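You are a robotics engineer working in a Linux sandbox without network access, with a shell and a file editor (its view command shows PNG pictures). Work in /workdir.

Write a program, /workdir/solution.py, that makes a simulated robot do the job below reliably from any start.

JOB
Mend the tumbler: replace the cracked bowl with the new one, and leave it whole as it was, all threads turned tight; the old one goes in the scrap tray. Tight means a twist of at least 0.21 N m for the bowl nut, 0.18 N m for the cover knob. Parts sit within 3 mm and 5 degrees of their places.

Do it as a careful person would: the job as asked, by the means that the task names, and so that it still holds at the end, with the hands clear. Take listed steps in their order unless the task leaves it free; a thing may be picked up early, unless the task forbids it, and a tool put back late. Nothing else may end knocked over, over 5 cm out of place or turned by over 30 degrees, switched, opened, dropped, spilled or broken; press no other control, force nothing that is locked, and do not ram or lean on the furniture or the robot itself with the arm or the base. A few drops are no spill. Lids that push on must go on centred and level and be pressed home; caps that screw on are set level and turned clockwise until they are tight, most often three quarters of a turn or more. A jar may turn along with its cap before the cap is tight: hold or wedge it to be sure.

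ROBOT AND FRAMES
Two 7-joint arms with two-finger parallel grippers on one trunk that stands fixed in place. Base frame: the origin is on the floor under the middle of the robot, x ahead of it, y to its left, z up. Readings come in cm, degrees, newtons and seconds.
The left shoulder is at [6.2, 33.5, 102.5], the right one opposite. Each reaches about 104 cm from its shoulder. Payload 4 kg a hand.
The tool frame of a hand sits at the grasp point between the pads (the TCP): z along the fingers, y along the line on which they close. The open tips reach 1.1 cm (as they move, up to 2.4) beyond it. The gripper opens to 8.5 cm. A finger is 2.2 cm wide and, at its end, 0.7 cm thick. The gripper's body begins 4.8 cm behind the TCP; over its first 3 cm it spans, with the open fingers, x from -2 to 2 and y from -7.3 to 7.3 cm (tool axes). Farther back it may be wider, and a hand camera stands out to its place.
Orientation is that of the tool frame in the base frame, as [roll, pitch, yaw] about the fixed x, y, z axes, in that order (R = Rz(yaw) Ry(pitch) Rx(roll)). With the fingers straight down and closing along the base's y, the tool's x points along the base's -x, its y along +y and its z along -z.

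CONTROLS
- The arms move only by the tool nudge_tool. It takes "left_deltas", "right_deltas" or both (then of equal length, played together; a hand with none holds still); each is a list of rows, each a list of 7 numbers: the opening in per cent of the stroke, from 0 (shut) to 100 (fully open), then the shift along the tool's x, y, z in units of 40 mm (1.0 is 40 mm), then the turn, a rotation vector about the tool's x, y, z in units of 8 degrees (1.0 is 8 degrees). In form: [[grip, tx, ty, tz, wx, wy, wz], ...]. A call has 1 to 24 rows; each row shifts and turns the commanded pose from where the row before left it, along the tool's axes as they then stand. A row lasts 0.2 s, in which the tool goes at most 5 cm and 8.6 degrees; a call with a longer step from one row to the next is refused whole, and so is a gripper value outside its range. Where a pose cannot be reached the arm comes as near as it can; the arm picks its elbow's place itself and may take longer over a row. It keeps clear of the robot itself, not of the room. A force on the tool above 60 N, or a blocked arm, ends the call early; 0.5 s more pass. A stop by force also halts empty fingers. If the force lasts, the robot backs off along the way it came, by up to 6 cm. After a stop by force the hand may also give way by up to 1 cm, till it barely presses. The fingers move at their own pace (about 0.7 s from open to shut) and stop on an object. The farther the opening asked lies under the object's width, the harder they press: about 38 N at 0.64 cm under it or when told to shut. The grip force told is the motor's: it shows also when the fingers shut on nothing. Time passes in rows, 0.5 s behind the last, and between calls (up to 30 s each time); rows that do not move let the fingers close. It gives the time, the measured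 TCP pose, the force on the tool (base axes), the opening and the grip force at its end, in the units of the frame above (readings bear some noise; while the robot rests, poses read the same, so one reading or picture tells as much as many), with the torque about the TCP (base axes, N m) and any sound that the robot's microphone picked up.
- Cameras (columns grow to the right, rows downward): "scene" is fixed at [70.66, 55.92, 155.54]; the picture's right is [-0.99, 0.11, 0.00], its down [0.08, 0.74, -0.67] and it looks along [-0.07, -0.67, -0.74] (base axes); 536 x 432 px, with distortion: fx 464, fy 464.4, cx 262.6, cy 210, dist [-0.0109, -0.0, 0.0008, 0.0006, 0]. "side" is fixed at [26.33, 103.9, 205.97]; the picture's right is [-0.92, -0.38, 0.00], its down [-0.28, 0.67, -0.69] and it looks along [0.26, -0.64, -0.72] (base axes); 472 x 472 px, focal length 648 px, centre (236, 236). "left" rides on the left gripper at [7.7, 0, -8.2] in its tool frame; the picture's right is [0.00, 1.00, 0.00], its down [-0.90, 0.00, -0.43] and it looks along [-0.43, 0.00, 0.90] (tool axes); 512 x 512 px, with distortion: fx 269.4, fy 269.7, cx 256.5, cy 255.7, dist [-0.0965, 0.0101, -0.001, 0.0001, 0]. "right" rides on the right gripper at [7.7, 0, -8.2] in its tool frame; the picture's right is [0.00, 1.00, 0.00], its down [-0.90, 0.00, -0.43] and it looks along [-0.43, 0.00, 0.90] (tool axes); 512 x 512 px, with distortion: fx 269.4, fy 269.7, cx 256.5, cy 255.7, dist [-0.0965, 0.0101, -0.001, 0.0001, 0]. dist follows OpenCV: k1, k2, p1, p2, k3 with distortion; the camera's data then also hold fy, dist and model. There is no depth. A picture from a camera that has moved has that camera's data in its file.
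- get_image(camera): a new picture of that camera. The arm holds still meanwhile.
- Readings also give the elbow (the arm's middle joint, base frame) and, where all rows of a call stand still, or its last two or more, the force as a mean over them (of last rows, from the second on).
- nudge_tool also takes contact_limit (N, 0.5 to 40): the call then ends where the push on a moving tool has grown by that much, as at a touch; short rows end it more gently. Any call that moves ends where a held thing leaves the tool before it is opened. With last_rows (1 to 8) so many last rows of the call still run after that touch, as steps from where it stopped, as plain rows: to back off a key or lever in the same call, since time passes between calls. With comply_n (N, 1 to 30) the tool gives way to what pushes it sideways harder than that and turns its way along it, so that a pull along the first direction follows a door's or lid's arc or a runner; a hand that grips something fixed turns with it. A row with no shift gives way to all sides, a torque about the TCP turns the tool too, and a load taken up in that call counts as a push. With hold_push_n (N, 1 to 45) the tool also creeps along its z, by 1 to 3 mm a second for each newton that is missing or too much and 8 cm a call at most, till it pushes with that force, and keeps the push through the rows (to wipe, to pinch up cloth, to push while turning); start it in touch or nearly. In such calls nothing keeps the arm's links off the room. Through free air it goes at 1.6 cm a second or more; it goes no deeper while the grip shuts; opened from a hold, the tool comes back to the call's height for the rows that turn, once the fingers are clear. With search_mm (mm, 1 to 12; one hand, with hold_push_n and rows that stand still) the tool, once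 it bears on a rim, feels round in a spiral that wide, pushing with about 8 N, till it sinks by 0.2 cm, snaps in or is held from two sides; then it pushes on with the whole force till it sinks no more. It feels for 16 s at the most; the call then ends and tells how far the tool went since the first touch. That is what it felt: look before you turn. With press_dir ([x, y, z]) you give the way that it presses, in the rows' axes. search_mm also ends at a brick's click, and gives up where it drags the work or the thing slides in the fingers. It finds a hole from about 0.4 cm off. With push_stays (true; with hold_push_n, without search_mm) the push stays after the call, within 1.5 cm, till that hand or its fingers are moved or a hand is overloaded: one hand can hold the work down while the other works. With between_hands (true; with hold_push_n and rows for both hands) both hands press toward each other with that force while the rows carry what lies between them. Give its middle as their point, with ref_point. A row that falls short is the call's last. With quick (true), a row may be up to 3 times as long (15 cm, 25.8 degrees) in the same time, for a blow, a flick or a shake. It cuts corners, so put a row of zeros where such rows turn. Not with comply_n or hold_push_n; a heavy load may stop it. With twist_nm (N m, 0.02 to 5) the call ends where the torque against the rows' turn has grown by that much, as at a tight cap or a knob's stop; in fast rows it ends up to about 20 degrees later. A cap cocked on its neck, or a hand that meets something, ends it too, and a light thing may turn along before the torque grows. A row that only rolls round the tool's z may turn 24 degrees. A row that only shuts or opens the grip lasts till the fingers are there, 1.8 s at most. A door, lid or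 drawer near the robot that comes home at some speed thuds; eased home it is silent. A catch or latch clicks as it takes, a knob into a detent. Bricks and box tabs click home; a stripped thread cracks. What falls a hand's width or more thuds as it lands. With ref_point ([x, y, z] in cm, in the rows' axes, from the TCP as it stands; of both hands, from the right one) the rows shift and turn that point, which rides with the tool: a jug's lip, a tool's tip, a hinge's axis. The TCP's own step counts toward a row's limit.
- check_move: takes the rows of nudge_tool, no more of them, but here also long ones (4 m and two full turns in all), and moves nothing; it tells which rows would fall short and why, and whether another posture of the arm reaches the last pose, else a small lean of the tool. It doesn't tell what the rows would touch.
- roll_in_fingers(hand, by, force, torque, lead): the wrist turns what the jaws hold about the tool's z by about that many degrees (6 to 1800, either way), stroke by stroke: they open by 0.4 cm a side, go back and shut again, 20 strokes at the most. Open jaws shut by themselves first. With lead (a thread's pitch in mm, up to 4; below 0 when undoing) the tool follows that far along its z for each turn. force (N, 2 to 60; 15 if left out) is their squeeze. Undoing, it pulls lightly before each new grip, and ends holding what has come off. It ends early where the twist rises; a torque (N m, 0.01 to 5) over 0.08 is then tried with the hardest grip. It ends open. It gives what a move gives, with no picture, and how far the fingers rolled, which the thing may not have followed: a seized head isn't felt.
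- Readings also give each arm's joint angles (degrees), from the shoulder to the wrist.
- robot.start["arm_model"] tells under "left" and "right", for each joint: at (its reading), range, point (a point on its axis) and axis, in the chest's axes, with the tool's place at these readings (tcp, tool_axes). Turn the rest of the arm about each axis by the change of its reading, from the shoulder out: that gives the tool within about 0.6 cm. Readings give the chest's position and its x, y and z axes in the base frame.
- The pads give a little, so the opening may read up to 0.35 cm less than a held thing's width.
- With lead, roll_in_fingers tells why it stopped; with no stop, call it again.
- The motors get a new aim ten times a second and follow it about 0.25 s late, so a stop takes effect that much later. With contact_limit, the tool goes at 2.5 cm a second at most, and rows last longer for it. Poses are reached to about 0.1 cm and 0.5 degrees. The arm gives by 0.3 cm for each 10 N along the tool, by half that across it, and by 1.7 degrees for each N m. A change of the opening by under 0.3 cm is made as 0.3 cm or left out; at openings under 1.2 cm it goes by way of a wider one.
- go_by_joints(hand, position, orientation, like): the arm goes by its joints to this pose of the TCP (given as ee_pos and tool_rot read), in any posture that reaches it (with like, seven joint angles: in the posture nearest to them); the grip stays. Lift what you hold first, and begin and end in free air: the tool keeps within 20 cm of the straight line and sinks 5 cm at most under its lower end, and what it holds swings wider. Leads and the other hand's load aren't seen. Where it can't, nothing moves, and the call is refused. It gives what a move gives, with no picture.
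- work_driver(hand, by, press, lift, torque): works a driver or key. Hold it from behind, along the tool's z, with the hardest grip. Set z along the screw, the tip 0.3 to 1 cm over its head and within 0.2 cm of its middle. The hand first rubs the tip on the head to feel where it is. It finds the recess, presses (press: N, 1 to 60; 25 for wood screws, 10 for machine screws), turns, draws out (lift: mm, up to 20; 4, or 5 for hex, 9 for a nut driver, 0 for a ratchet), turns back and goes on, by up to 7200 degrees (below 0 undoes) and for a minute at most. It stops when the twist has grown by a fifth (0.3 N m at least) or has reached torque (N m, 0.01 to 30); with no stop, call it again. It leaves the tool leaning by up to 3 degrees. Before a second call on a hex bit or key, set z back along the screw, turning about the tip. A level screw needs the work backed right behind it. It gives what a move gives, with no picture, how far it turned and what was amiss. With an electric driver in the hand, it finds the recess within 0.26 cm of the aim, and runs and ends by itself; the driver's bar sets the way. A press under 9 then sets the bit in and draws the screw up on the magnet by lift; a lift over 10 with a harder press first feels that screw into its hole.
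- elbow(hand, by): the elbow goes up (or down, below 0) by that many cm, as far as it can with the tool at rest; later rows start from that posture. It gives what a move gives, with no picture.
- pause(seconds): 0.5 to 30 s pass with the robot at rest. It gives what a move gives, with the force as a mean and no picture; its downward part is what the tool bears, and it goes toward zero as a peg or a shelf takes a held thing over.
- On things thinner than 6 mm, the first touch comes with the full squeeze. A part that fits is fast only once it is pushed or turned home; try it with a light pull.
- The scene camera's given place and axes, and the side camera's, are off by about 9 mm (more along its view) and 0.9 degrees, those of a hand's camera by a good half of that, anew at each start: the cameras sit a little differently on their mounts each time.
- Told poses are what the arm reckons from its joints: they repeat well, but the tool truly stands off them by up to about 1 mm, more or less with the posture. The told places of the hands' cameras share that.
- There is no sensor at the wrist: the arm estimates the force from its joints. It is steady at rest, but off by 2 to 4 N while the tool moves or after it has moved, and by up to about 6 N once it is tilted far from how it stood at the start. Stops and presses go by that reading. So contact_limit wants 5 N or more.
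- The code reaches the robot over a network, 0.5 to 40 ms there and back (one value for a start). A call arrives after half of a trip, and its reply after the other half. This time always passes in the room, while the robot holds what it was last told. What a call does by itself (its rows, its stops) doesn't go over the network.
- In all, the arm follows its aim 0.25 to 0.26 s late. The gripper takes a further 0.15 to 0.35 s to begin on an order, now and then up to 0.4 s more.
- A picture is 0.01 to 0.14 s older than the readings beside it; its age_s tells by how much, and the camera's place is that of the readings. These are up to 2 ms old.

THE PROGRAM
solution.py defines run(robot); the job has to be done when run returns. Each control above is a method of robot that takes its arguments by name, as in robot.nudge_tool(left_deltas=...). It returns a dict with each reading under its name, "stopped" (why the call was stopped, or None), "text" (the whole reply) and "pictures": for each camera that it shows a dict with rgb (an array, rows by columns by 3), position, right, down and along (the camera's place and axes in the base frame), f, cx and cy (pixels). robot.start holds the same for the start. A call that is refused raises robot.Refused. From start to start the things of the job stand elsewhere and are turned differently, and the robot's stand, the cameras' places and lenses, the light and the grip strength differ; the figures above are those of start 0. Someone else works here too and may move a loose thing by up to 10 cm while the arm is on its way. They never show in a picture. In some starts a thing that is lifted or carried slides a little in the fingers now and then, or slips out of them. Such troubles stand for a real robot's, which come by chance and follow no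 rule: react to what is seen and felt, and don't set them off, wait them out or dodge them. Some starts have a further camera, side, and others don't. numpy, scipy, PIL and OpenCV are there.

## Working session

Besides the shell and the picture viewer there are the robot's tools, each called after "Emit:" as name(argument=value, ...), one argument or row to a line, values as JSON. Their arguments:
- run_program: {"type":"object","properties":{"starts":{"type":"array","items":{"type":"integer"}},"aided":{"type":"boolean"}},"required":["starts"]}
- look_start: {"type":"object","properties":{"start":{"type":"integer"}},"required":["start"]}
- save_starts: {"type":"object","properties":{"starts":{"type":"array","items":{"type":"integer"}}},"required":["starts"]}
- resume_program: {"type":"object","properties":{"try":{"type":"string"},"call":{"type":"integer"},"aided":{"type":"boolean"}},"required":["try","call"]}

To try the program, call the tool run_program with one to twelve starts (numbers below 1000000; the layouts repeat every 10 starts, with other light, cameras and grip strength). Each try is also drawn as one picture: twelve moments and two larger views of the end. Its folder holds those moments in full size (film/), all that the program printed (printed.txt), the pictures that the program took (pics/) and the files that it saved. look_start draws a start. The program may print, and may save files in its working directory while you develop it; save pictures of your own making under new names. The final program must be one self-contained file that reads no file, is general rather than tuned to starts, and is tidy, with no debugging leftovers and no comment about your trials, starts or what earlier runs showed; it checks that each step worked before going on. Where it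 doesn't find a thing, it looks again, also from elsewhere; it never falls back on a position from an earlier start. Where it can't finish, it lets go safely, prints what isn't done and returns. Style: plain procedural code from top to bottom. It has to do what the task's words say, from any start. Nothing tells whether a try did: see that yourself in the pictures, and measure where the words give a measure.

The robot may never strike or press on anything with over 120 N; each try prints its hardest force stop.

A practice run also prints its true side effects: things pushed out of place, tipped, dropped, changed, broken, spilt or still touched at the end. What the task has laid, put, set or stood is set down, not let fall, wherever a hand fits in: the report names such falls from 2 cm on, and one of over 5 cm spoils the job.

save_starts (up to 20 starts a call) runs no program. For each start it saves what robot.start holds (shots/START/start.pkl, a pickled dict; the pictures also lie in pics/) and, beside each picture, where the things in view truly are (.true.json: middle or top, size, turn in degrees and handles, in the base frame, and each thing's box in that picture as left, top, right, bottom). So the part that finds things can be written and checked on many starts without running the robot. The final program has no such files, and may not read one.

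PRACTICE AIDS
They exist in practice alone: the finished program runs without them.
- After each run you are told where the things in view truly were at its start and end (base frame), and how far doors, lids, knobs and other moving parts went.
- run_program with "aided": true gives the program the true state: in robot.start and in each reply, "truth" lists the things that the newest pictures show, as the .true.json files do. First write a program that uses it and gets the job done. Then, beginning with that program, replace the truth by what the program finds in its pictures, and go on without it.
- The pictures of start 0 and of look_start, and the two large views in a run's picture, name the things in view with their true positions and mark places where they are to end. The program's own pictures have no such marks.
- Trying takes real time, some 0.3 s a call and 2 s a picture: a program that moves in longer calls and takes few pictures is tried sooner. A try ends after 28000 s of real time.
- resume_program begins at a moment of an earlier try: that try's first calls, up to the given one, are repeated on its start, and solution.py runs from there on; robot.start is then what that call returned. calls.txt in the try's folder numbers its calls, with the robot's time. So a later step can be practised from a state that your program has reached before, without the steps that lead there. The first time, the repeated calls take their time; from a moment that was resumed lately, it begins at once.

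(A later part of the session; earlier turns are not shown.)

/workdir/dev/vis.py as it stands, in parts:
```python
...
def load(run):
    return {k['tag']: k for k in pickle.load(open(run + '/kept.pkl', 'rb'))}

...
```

```bash
cd /workdir; ls; ls dev; cat dev/base.py; cat dev/vis.py
```

```text
dev
pics
runs
shots
solution.py
start0
v
base.py
e1.py
e2.py
e3.py
e4.py
e5.py
e6.py
e7.py
mont.py
t1.py
t2.py
vis.py
import numpy as np, cv2, json, pickle
from scipy.spatial.transform import Rotation as Rot
np.set_printoptions(precision=3, suppress=True, linewidth=200)
S = {'gripright': 100, 'gripleft': 100}
_log = open('log.txt', 'w')
def print(*a):
    _log.write(' '.join(str(x) for x in a) + '\n'); _log.flush()

def upd(r, show=False):
    S['r'] = r
    if show:
        print(r['text'])
    return r

def pose(h):
    r = S['r']
    return np.array(r[h + '_ee_pos'], float), Rot.from_euler('xyz', r[h + '_tool_rot'], degrees=True).as_matrix()

def down(yaw=180.0, pitch=0.0):
    return Rot.from_euler('xyz', [180, pitch, yaw], degrees=True).as_matrix()

def rows_to(p0, R0, p1, R1, grip, step=4.0, turn=8.0):
    w = Rot.from_matrix(R0.T @ R1).as_rotvec()
    n = max(1, int(np.ceil(np.linalg.norm(p1 - p0) / step)), int(np.ceil(np.degrees(np.linalg.norm(w)) / turn)))
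    rows = []
    for i in range(n):
        R = R0 @ Rot.from_rotvec(w * i / n).as_matrix()
        rows.append([grip] + list(R.T @ (p1 - p0) / n / 4.0) + list(np.degrees(w) / n / 8.0))
    return [[float(v) for v in r] for r in rows]

def brief(tag, h):
    r = S['r']
    print(tag, 't', r['time_s'], 'p', r[h + '_ee_pos'], 'r', r[h + '_tool_rot'], 'F', r[h + '_wrist_force'], 'T', r[h + '_wrist_torque'], 'w', r[h + '_width'], 'g', r[h + '_grasp_force'], 'j', [int(v) for v in r[h+'_joint angles']], str(r['stopped'])[:60] if r['stopped'] else '')

def move(h, p=None, R=None, grip=None, step=4.0, turn=8.0, **kw):
    p0, R0 = pose(h)
    p = p0 if p is None else np.array(p, float)
    R = R0 if R is None else R
    if grip is not None:
        S['grip' + h] = grip
    rows = rows_to(p0, R0, p, R, S.get('grip' + h, 100), step, turn)
    for i in range(0, len(rows), 24):
        r = upd(S['robot'].nudge_tool(**{h + '_deltas': rows[i:i + 24]}, **kw))
        if r['stopped']:
            break
    brief('move->%s' % p, h)
    return r

def grip(h, g):
    S['grip' + h] = g
    r = upd(S['robot'].nudge_tool(**{h + '_deltas': [[g, 0, 0, 0, 0, 0, 0]]}))
    brief('grip %s' % g, h)
    return r

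def pic(cam):
    r = S['robot'].get_image(camera=cam)
    S['lastpic'] = r
    return r['pictures'][cam]

def truth(r=None):
    r = r or S['lastpic']
    t = r.get('truth')
    if isinstance(t, dict):
        t = t.get('things', t)
    return t

def thing(name, r=None):
    for x in truth(r):
        if x['name'] == name and 'centre' in x:
            return x

def begin(robot):
    S['robot'] = robot
    S['r'] = robot.start
    S['lastpic'] = robot.start

def tr(*names):
    for x in truth() or []:
        if 'centre' in x and (not names or any(n in x['name'] for n in names)):
            print('   T', x['name'], x['centre'], x['size'], 'yaw', x['yaw'], 'tilt', x['tilt'], x['foot_top_z'])

def extra():
    skip = ('left_', 'right_', 'chest', 'time_s')
    for l in S['r']['text'].split('\n'):
        if not l.startswith(skip):
            print('   >', l)

def roll(h, **kw):
    r = upd(S['robot'].roll_in_fingers(hand=h, **kw))
    brief('roll %s' % kw, h); extra()
    return r

def nudge(h, rows, tag='nudge', **kw):
    r = upd(S['robot'].nudge_tool(**{h + '_deltas': [[float(v) for v in x] for x in rows]}, **kw))
    S['grip' + h] = rows[-1][0]
    brief(tag, h)
    return r

def spin(h, deg, per=24.0, tz=0.0, **kw):
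    n = int(np.ceil(abs(deg) / per))
    g = S['grip' + h]
    return nudge(h, [[g, 0, 0, tz / 4 / n, 0, 0, deg / n / 8]] * n, 'spin %s' % deg, **kw)

def keep(tag, cam='right'):
    p = pic(cam)
    r = S['r']
    S.setdefault('kept', []).append(dict(tag=tag, pic=p, read={k: v for k, v in r.items() if k not in ('pictures',)}, truth=truth()))
    pickle.dump(S['kept'], open('kept.pkl', 'wb'))
    return p


def yawed(yaw, tilt=0.0):
    return down(yaw, -tilt)

def settle(h, p, R, n=2):
    for i in range(n):
        move(h, p, R)
import numpy as np, cv2, pickle, glob
from scipy.optimize import least_squares
from scipy.spatial.transform import Rotation
np.set_printoptions(precision=3, suppress=True, linewidth=200)
UP = np.array([0.0, 0.0, 1.0])

def camera(picture, mount=np.zeros(6)):
    axes = np.column_stack([picture['right'], picture['down'], picture['along']])
    u, _, vt = np.linalg.svd(axes)
    axes = u @ vt
    return dict(at=np.array(picture['position'], float) + axes @ mount[:3],
                axes=axes @ Rotation.from_rotvec(mount[3:]).as_matrix(),
                focal=np.array([picture['f'], picture.get('fy', picture['f'])], float),
                centre=np.array([picture['cx'], picture['cy']], float),
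                dist=np.array(picture.get('dist', np.zeros(5)), float))

def project(cam, points):
    local = (points - cam['at']) @ cam['axes']
    depth = np.maximum(local[..., 2], 1e-3)
    x, y = local[..., 0] / depth, local[..., 1] / depth
    k1, k2, p1, p2, k3 = cam['dist']
    r2 = np.minimum(x * x + y * y, 4.0)
    gain = 1 + r2 * (k1 + r2 * (k2 + r2 * k3))
    bent = np.stack([x * gain + 2 * p1 * x * y + p2 * (r2 + 2 * x * x),
                     y * gain + p1 * (r2 + 2 * y * y) + 2 * p2 * x * y], -1)
    return bent * cam['focal'] + cam['centre'] - PIX

PIX = 0.0

def sample(image, px):
    px = px.astype(np.float32)
    return cv2.remap(image, px[..., 0], px[..., 1], cv2.INTER_LINEAR, borderMode=cv2.BORDER_CONSTANT)

def circle(centre, radius, angles, axis=UP):
    a = np.cross([0.0, 1.0, 0.0], axis)
    a /= np.linalg.norm(a)
    b = np.cross(axis, a)
    return centre + radius * (np.outer(np.cos(angles), a) + np.outer(np.sin(angles), b))

def load(run):
    return {k['tag']: k for k in pickle.load(open(run + '/kept.pkl', 'rb'))}

def true(k, name):
    for x in (k['truth'] if isinstance(k['truth'], list) else k['truth']['things']):
        if x['name'] == name and 'centre' in x:
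            return np.array(x['centre'])
```

```bash
cd /workdir; cat dev/t2.py; cat dev/e7.py; cat dev/t1.py; cat dev/mont.py; nproc; free -g
```

```text
exec(open('dev/vis.py').read())
import sys
def edges(img, px, nrm, reach):
    steps = np.arange(-reach, reach + 0.01, 0.5)
    line = px[:, None] + steps[None, :, None] * nrm[:, None]
    prof = sample(img, line)
    g = prof[:, :-2] - prof[:, 2:]
    k = np.argmax(g[:, 1:-1], 1) + 1
    i = np.arange(len(px))
    a, b, c = g[i, k - 1], g[i, k], g[i, k + 1]
    off = steps[k + 1] + 0.5 * np.clip(0.5 * (a - c) / np.minimum(a - 2 * b + c, -1e-6), -1, 1)
    inside = np.all((line > 1) & (line < 510), (1, 2))
    return off, b * inside, prof
ang = np.linspace(0, 2 * np.pi, 180, endpoint=False)
def ring(cam, c, r, axis=UP):
    px = project(cam, circle(c, r, ang, axis))
    t = np.roll(px, -1, 0) - np.roll(px, 1, 0)
    n = np.stack([t[:, 1], -t[:, 0]], 1); n /= np.linalg.norm(n, axis=1)[:, None]
    if np.sum(n * (px - px.mean(0))) < 0: n = -n
    return px, n
M0=Rotation.from_euler('zyx',[90,-25.5,0],degrees=True).as_matrix()
for mode in ['cam','tcp']:
  for s in [0,1,2,3,4,5,6,7,8,9,17,19]:
    K=load(f'runs/008_start{s}')
    T=true(K['c0'],'tumbler cover')
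    pics=[]
    for t in ['s1','c0','c1','c2','c3','c4','c5']:
        p=dict(K[t]['pic'])
        if mode=='tcp':
            R=Rotation.from_euler('xyz',K[t]['read']['right_tool_rot'],degrees=True).as_matrix()
            p['position']=K[t]['read']['right_ee_pos']+R@[7.7,0,-8.23]
            A=R@M0; p['right'],p['down'],p['along']=A.T
        p['f32']=cv2.GaussianBlur(p['rgb'].astype(np.float32).min(2),(0,0),0.8)
        pics.append(p)
    x=np.r_[np.zeros(6),T[0],T[1],90.6,0]
    for reach in [30,12,4,3]:
        obs=[]
        for p in pics:
            px,n=ring(camera(p,x[:6]),x[6:9],7.8)
            off,st,prof=edges(p['f32'],px,n,reach if p is not pics[0] else max(3,reach/3))
            q=px+off[:,None]*n
            ok=(st>6)&(q[:,1]<275)|((st>6)&(np.abs(q[:,0]-256)<55)&(q[:,1]<400))
            obs.append((q[ok],n[ok],ang[ok]))
        def res(x):
            return np.concatenate([np.sum((project(camera(p,x[:6]),circle(x[6:9],7.8,a))-q)*n,1)+x[9] for p,(q,n,a) in zip(pics,obs)]+[x[:3]/0.5*0.3,np.degrees(x[3:6])/0.5*0.3])
        sol=least_squares(res,x,loss='cauchy',f_scale=max(0.5,reach/8),x_scale=[1,1,1,.02,.02,.02,1,1,1,1]);x=sol.x
    per=[]
    for p,(q,n,a) in zip(pics,obs):
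        f=least_squares(lambda c:np.sum((project(camera(p,x[:6]),circle(c,7.8,a))-q)*n,1)+x[9],x[6:9],loss='cauchy',f_scale=0.4)
        per.append(f.x-x[6:9])
    per=np.array(per)
    print(mode,s,'t',x[:3].round(2),'w',np.degrees(x[3:6]).round(2),'c',(x[6:8]-T[:2]).round(2),x[8].round(2),'b',x[9].round(2),'mad',np.median(np.abs(sol.fun)).round(2),'per',np.abs(per[1:]).max(0).round(2),per[0].round(2))
def run(robot):
    begin(robot)
    h = 'right'
    c = np.array(thing('cover knob')['centre'])
    move('left', [38, 36, 114], down(145, 32))
    keep('left', 'left')
    R = yawed(0, 40)
    r = upd(robot.go_by_joints(hand=h, position=[42, -27, 124], orientation=[180, -40, 0], like=[15, -10, 0, 90, 0, 60, 0]))
    brief('gbj', h); extra()
    keep('s1')
    phi = np.degrees(np.arctan2(c[1] + 33.5, c[0] - 6.2))
    u = np.array([np.cos(np.radians(phi)), np.sin(np.radians(phi)), 0]); v = np.array([-u[1], u[0], 0])
    c[2] = 0
    move(h, c - 5 * u + [0, 0, 101], yawed(phi, 30))
    keep('c0')
    move(h, c - 5 * u + 4 * v + [0, 0, 100], yawed(phi + 140))
    keep('c1')
    move(h, c - 5 * u - 4 * v + [0, 0, 100], yawed(phi + 45))
    keep('c2')
    move(h, c - 2 * u + 4 * v + [0, 0, 99], yawed(phi - 50))
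    keep('c3')
    move(h, c + [0, 0, 98.5], yawed(phi - 145))
    keep('c4')
    move(h, c + [0, 0, 96], yawed(phi - 145), grip=52)
    keep('c5')
exec(open('dev/vis.py').read())
ims=[]
for s in range(10):
    K=load(f'runs/008_start{s}')
    p=K['s1']['pic'];cam=camera(p)
    xs=np.arange(110,40,-0.25);ys=np.arange(45,-95,-0.25)
    P=np.stack(np.broadcast_arrays(xs[:,None],ys[None,:],74.0),-1)
    im=sample(p['rgb'],project(cam,P))[...,::-1].copy()
    for x in range(50,110,10): cv2.putText(im,str(x),(0,int((110-x)*4)),0,0.35,(0,255,255))
    for y in range(-90,45,10): cv2.putText(im,str(y),(int((45-y)*4)-8,275),0,0.35,(0,255,255))
    cv2.circle(im,(int((45+33.5)*4),int((110-6.2)*4)),int(72*4),(255,255,0))
    ims.append(im)
    if s==0:
        for t,k in K.items():
            h='left' if t=='left' else 'right'
            R=Rotation.from_euler('xyz',k['read'][h+'_tool_rot'],degrees=True).as_matrix()
            c=camera(k['pic'])
            print(t,R.T@(c['at']-k['read'][h+'_ee_pos']),np.degrees(Rotation.from_matrix(R.T@c['axes']).as_euler('zyx')))
ims+= [np.zeros_like(im)]*2
cv2.imwrite('v/a.png',np.vstack([np.hstack(ims[i*3:i*3+3]) for i in range(4)]))
import sys,cv2,numpy as np
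# usage: mont.py out cols scale [crop x0,y0,x1,y1|-] files...
out,cols,sc,crop=sys.argv[1],int(sys.argv[2]),float(sys.argv[3]),sys.argv[4]
ims=[]
for f in sys.argv[5:]:
    im=cv2.imread(f)
    if crop!='-':
        x0,y0,x1,y1=map(int,crop.split(','));im=im[y0:y1,x0:x1]
    im=cv2.resize(im,None,fx=sc,fy=sc,interpolation=cv2.INTER_CUBIC if sc>1 else cv2.INTER_AREA)
    p=f.split('/')
    cv2.putText(im,(p[-3][:14]+' ' if len(p)>2 else '')+p[-1][:-4],(3,14),0,0.45,(0,255,255),1)
    ims.append(im)
H=max(i.shape[0] for i in ims);W=max(i.shape[1] for i in ims)
rows=(len(ims)+cols-1)//cols
M=np.zeros((H*rows,W*cols,3),np.uint8)
for k,i in enumerate(ims): M[k//cols*H:k//cols*H+i.shape[0],k%cols*W:k%cols*W+i.shape[1]]=i
cv2.imwrite(out,M)
2
               total        used        free      shared  buff/cache   available
Mem:               3           0           3           0           0           3
Swap:              0           0           0
```

```bash
cd /workdir; python3 dev/t1.py; ls runs; ls runs/007_start0; cat dev/e6.py | head -120
```

```text
left [ 7.734 -0.057 -8.181] [ 89.952 -25.371   0.008]
s1 [ 7.758  0.04  -8.218] [ 90.021 -25.571   0.076]
c0 [ 7.709  0.043 -8.234] [ 90.061 -25.597   0.086]
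c1 [ 7.693 -0.017 -8.227] [ 90.089 -25.421   0.022]
c2 [ 7.63   0.015 -8.22 ] [ 89.966 -25.553   0.105]
c3 [ 7.73   0.028 -8.23 ] [ 90.024 -25.64   -0.053]
c4 [ 7.724 -0.058 -8.253] [ 89.971 -25.433  -0.133]
c5 [ 7.714 -0.039 -8.227] [ 89.993 -25.379  -0.081]
002_start0
003_start0
004_start0
005_start0
006_start0
006_start1
006_start2
006_start3
006_start4
006_start5
006_start6
006_start7
006_start8
006_start9
007_start0
008_start0
008_start1
008_start17
008_start19
008_start2
008_start3
008_start4
008_start5
008_start6
008_start7
008_start8
008_start9
calls.txt
film
film.png
kept.pkl
log.txt
pics
printed.txt
solution.py
def run(robot):
    begin(robot)
    h = 'right'
    c = np.array([68.4, -13.6])
    S['gripright'] = 20
    for i in range(8):
        z0 = pose(h)[0][2]
        r = nudge(h, [[20, 0, 0, -0.025, 0, 0, 0]] * 6, 'pull', contact_limit=7)
        pic(h); tr('nut', 'base')
        if not r['stopped']:
            break
        nudge(h, [[44, 0, 0, 0, 0, 0, 0]] + [[44, 0, 0, 0, 0, 0, 2.9]] * 13)
        move(h, [c[0], c[1], thing('bowl nut')['centre'][2] + 1.8], grip=44)
        nudge(h, [[20, 0, 0, 0, 0, 0, 0]] + [[20, 0, 0, -0.002, 0, 0, -2.9]] * 13, quick=True)
    spin(h, 120)
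    move(h, [c[0], c[1], 98.5], yawed(20), step=1)
    keep('nut_held'); tr('nut', 'washer')
    move(h, [57, -58, 98.5], yawed(-25))
    move(h, [57, -58, 79], yawed(-25))
    keep('nut_low')
    move(h, [57, -58, 76], yawed(-25), step=0.3, contact_limit=6)
    grip(h, 55)
    keep('nut_down'); tr('nut')
    move(h, [57, -58, 82], yawed(-25))
    keep('nut_above')
    move(h, [57, -58, 98.5], yawed(-25))
    move(h, [c[0], c[1], 98.5], yawed(20))
    keep('washer_on')
    move(h, [c[0], c[1], 91.55], yawed(20), step=2)
    settle(h, [c[0], c[1], 91.55], yawed(20), 3)
    keep('washer_on2')
    grip(h, 20)
    move(h, [c[0], c[1], 98.5], yawed(20), step=1)
    keep('washer_held'); tr('washer', 'cracked')
    move(h, [63, -60, 98.5], yawed(-25))
    move(h, [63, -60, 79], yawed(-25))
    move(h, [63, -60, 76], yawed(-25), step=0.3, contact_limit=6)
    grip(h, 55)
    keep('washer_down'); tr('washer')
    move(h, [63, -60, 82], yawed(-25))
    keep('washer_above')
    move(h, [63, -60, 98.5], yawed(-25))
    move(h, [c[0], c[1], 98.5], yawed(20))
    keep('bare')
    move(h, [c[0] + 3.7, c[1] + 1.3, 99.5], yawed(20, 5))
    keep('bare1')
    R = yawed(20, 25)
    g = np.array([c[0], c[1], 88.0]) - 1.4 * R[:, 2]
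    move(h, g + [0, 0, 9], R)
    keep('bare2')
    move(h, g, R, step=1.5, contact_limit=8)
    keep('bare3')
    grip(h, 20)
    move(h, g + [0, 0, 13], R, step=1.0)
    keep('old_held'); tr('cracked', 'base')
    move('left', [38, 36, 113])
    move(h, [63.1 - 0.4, 14.2 - 0.4, g[2] + 13], yawed(40, 25))
    move(h, [63.1 - 0.4, 14.2 - 0.4, 82.5], yawed(40, 25))
    move(h, [63.1 - 0.4, 14.2 - 0.4, 79], yawed(40, 25), step=0.3, contact_limit=6)
    grip(h, 55)
    keep('old_down'); tr('cracked', 'tray')
    move(h, [63.1 - 0.4, 14.2 - 0.4, 100], yawed(40, 25))
    move(h, [c[0], c[1], 99], yawed(20))
    keep('rod')
    move(h, [c[0] - 2, c[1], 97], yawed(20, 25))
    keep('rod2')
    move(h, [c[0] - 3, c[1] - 1, 94], yawed(110, 0))
    keep('rod3')
```

View /workdir/v/a.png

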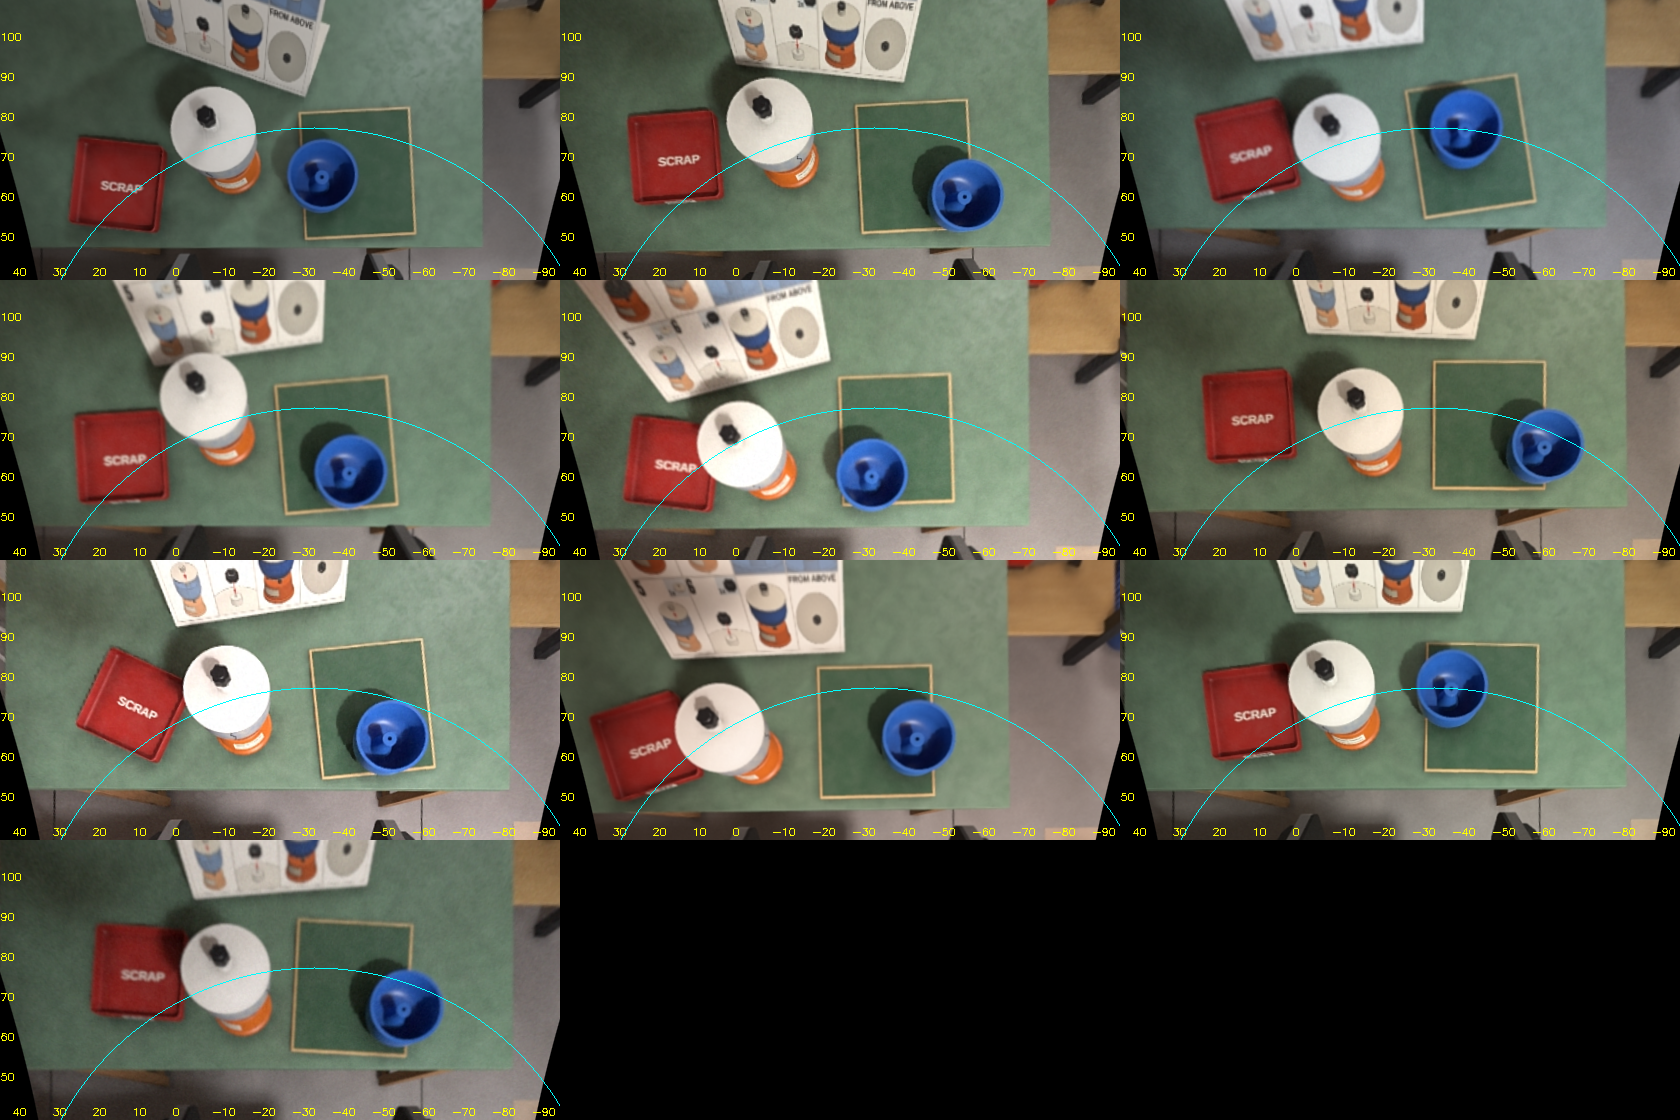

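```bash
cd /workdir; cat > dev/show.py <<'E'
import sys,pickle,cv2,numpy as np
# show.py run cols scale crop tags...
K=pickle.load(open(sys.argv[1]+'/kept.pkl','rb'))
cols,sc,crop=int(sys.argv[2]),float(sys.argv[3]),sys.argv[4]
want=sys.argv[5:]
ims=[]
for i,k in enumerate(K):
    if want and not (k['tag'] in want or str(i) in want): continue
    im=k['pic']['rgb'][...,::-1].copy()
    if crop!='-':
        x0,y0,x1,y1=map(int,crop.split(','));im=im[y0:y1,x0:x1]
    im=cv2.resize(im,None,fx=sc,fy=sc,interpolation=cv2.INTER_CUBIC if sc>1 else cv2.INTER_AREA)
    cv2.putText(im,'%d %s'%(i,k['tag']),(3,14),0,0.5,(0,255,255),1)
    ims.append(im)
H=max(i.shape[0] for i in ims);W=max(i.shape[1] for i in ims)
M=np.zeros((H*((len(ims)+cols-1)//cols),W*cols,3),np.uint8)
for k,i in enumerate(ims): M[k//cols*H:k//cols*H+i.shape[0],k%cols*W:k%cols*W+i.shape[1]]=i
cv2.imwrite('v/a.png',M)
E
python3 dev/show.py runs/007_start0 5 0.75 -
```

```text
(no output)
```

View /workdir/v/a.png

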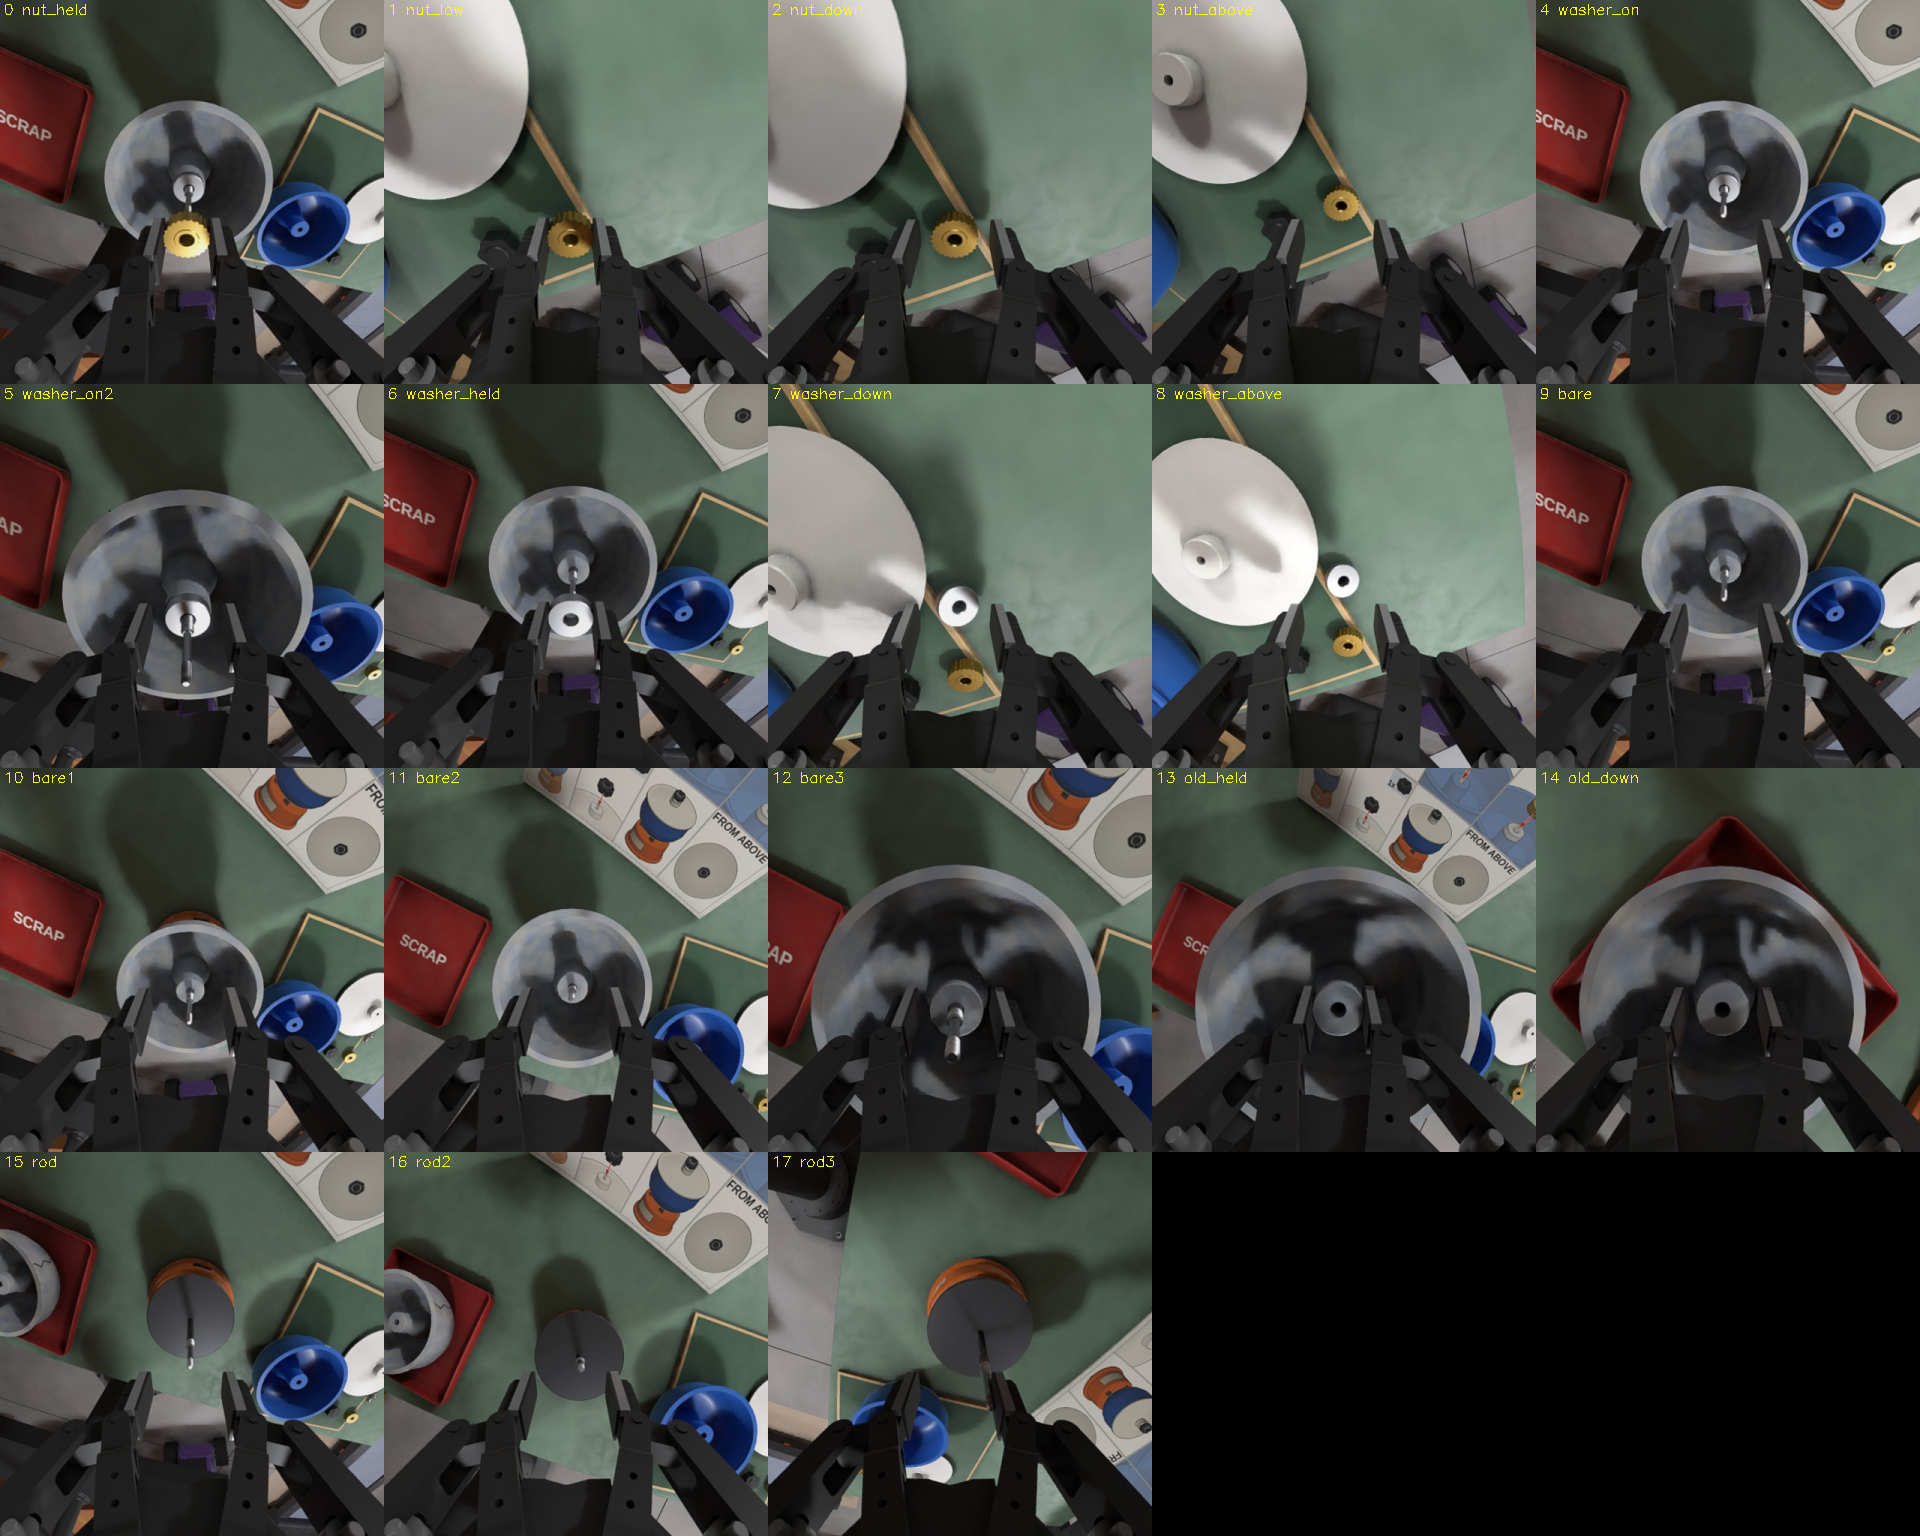

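```bash
cd /workdir; ls runs/004_start0/pics/*right.png | tr '\n' ' '; python3 dev/mont.py v/a.png 4 1.4 100,130,412,420 $(ls runs/004_start0/pics/*right.png | tail -12); cat runs/004_start0/calls.txt | tail -30; cat dev/e3.py
```

```text
runs/004_start0/pics/027_right.png runs/004_start0/pics/030_right.png runs/004_start0/pics/033_right.png runs/004_start0/pics/037_right.png runs/004_start0/pics/039_right.png runs/004_start0/pics/042_right.png runs/004_start0/pics/048_right.png runs/004_start0/pics/052_right.png runs/004_start0/pics/055_right.png runs/004_start0/pics/057_right.png 19 235.0 s nudge_tool
20 235.1 s get_image
21 237.8 s nudge_tool
22 239.4 s nudge_tool
23 239.4 s get_image
24 241.6 s nudge_tool
25 242.7 s nudge_tool
26 242.8 s get_image
27 245.2 s nudge_tool
28 248.7 s nudge_tool
29 248.8 s get_image
30 250.9 s nudge_tool
31 250.9 s get_image
32 252.0 s nudge_tool
33 254.2 s nudge_tool
34 254.2 s get_image
35 254.2 s get_image
36 257.9 s nudge_tool
37 259.4 s nudge_tool
38 262.1 s nudge_tool
39 263.4 s nudge_tool
40 263.4 s get_image
41 264.8 s nudge_tool
42 268.3 s nudge_tool
43 268.3 s get_image
44 268.4 s get_image
45 269.9 s nudge_tool
46 269.9 s get_image
47 271.8 s nudge_tool
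48 271.8 s get_image
def run(robot):
    begin(robot)
    h = 'right'
    c = np.array([68.4, -13.6])
    S['gripright'] = 20
    move(h, [c[0], c[1], 99], down(), step=1.5)
    pic(h); tr('knob')
    move(h, [57, -52, 99], down())
    move(h, [57, -52, 79], down())
    pic(h); tr('knob')
    move(h, [57, -52, 76], down(), step=0.3, contact_limit=6); extra()
    grip(h, 55)
    pic(h); tr('knob')
    move(h, [57, -52, 99], down())
    move(h, [c[0], c[1], 99], down())
    pic(h); tr('cover', 'base')
    move(h, [c[0], c[1], 94.5], down(), step=1.5)
    pic(h)
    grip(h, 15)
    move(h, [c[0], c[1], 101], down(), step=1.0)
    pic(h); pic('scene'); tr()
    move(h, [70, -53, 101], down())
    move(h, [70, -53, 82], down())
    move(h, [70, -53, 78], down(), step=0.3, contact_limit=6); extra()
    grip(h, 55)
    pic(h); tr('cover')
    move(h, [70, -53, 101], down())
    move(h, [c[0], c[1], 101], down())
    pic(h); tr(); pic('scene')
    move(h, [c[0], c[1], 97.5], down())
    pic(h); 
    move(h, [c[0]-3, c[1], 93.5], down(180, 40))
    pic(h); tr()
```

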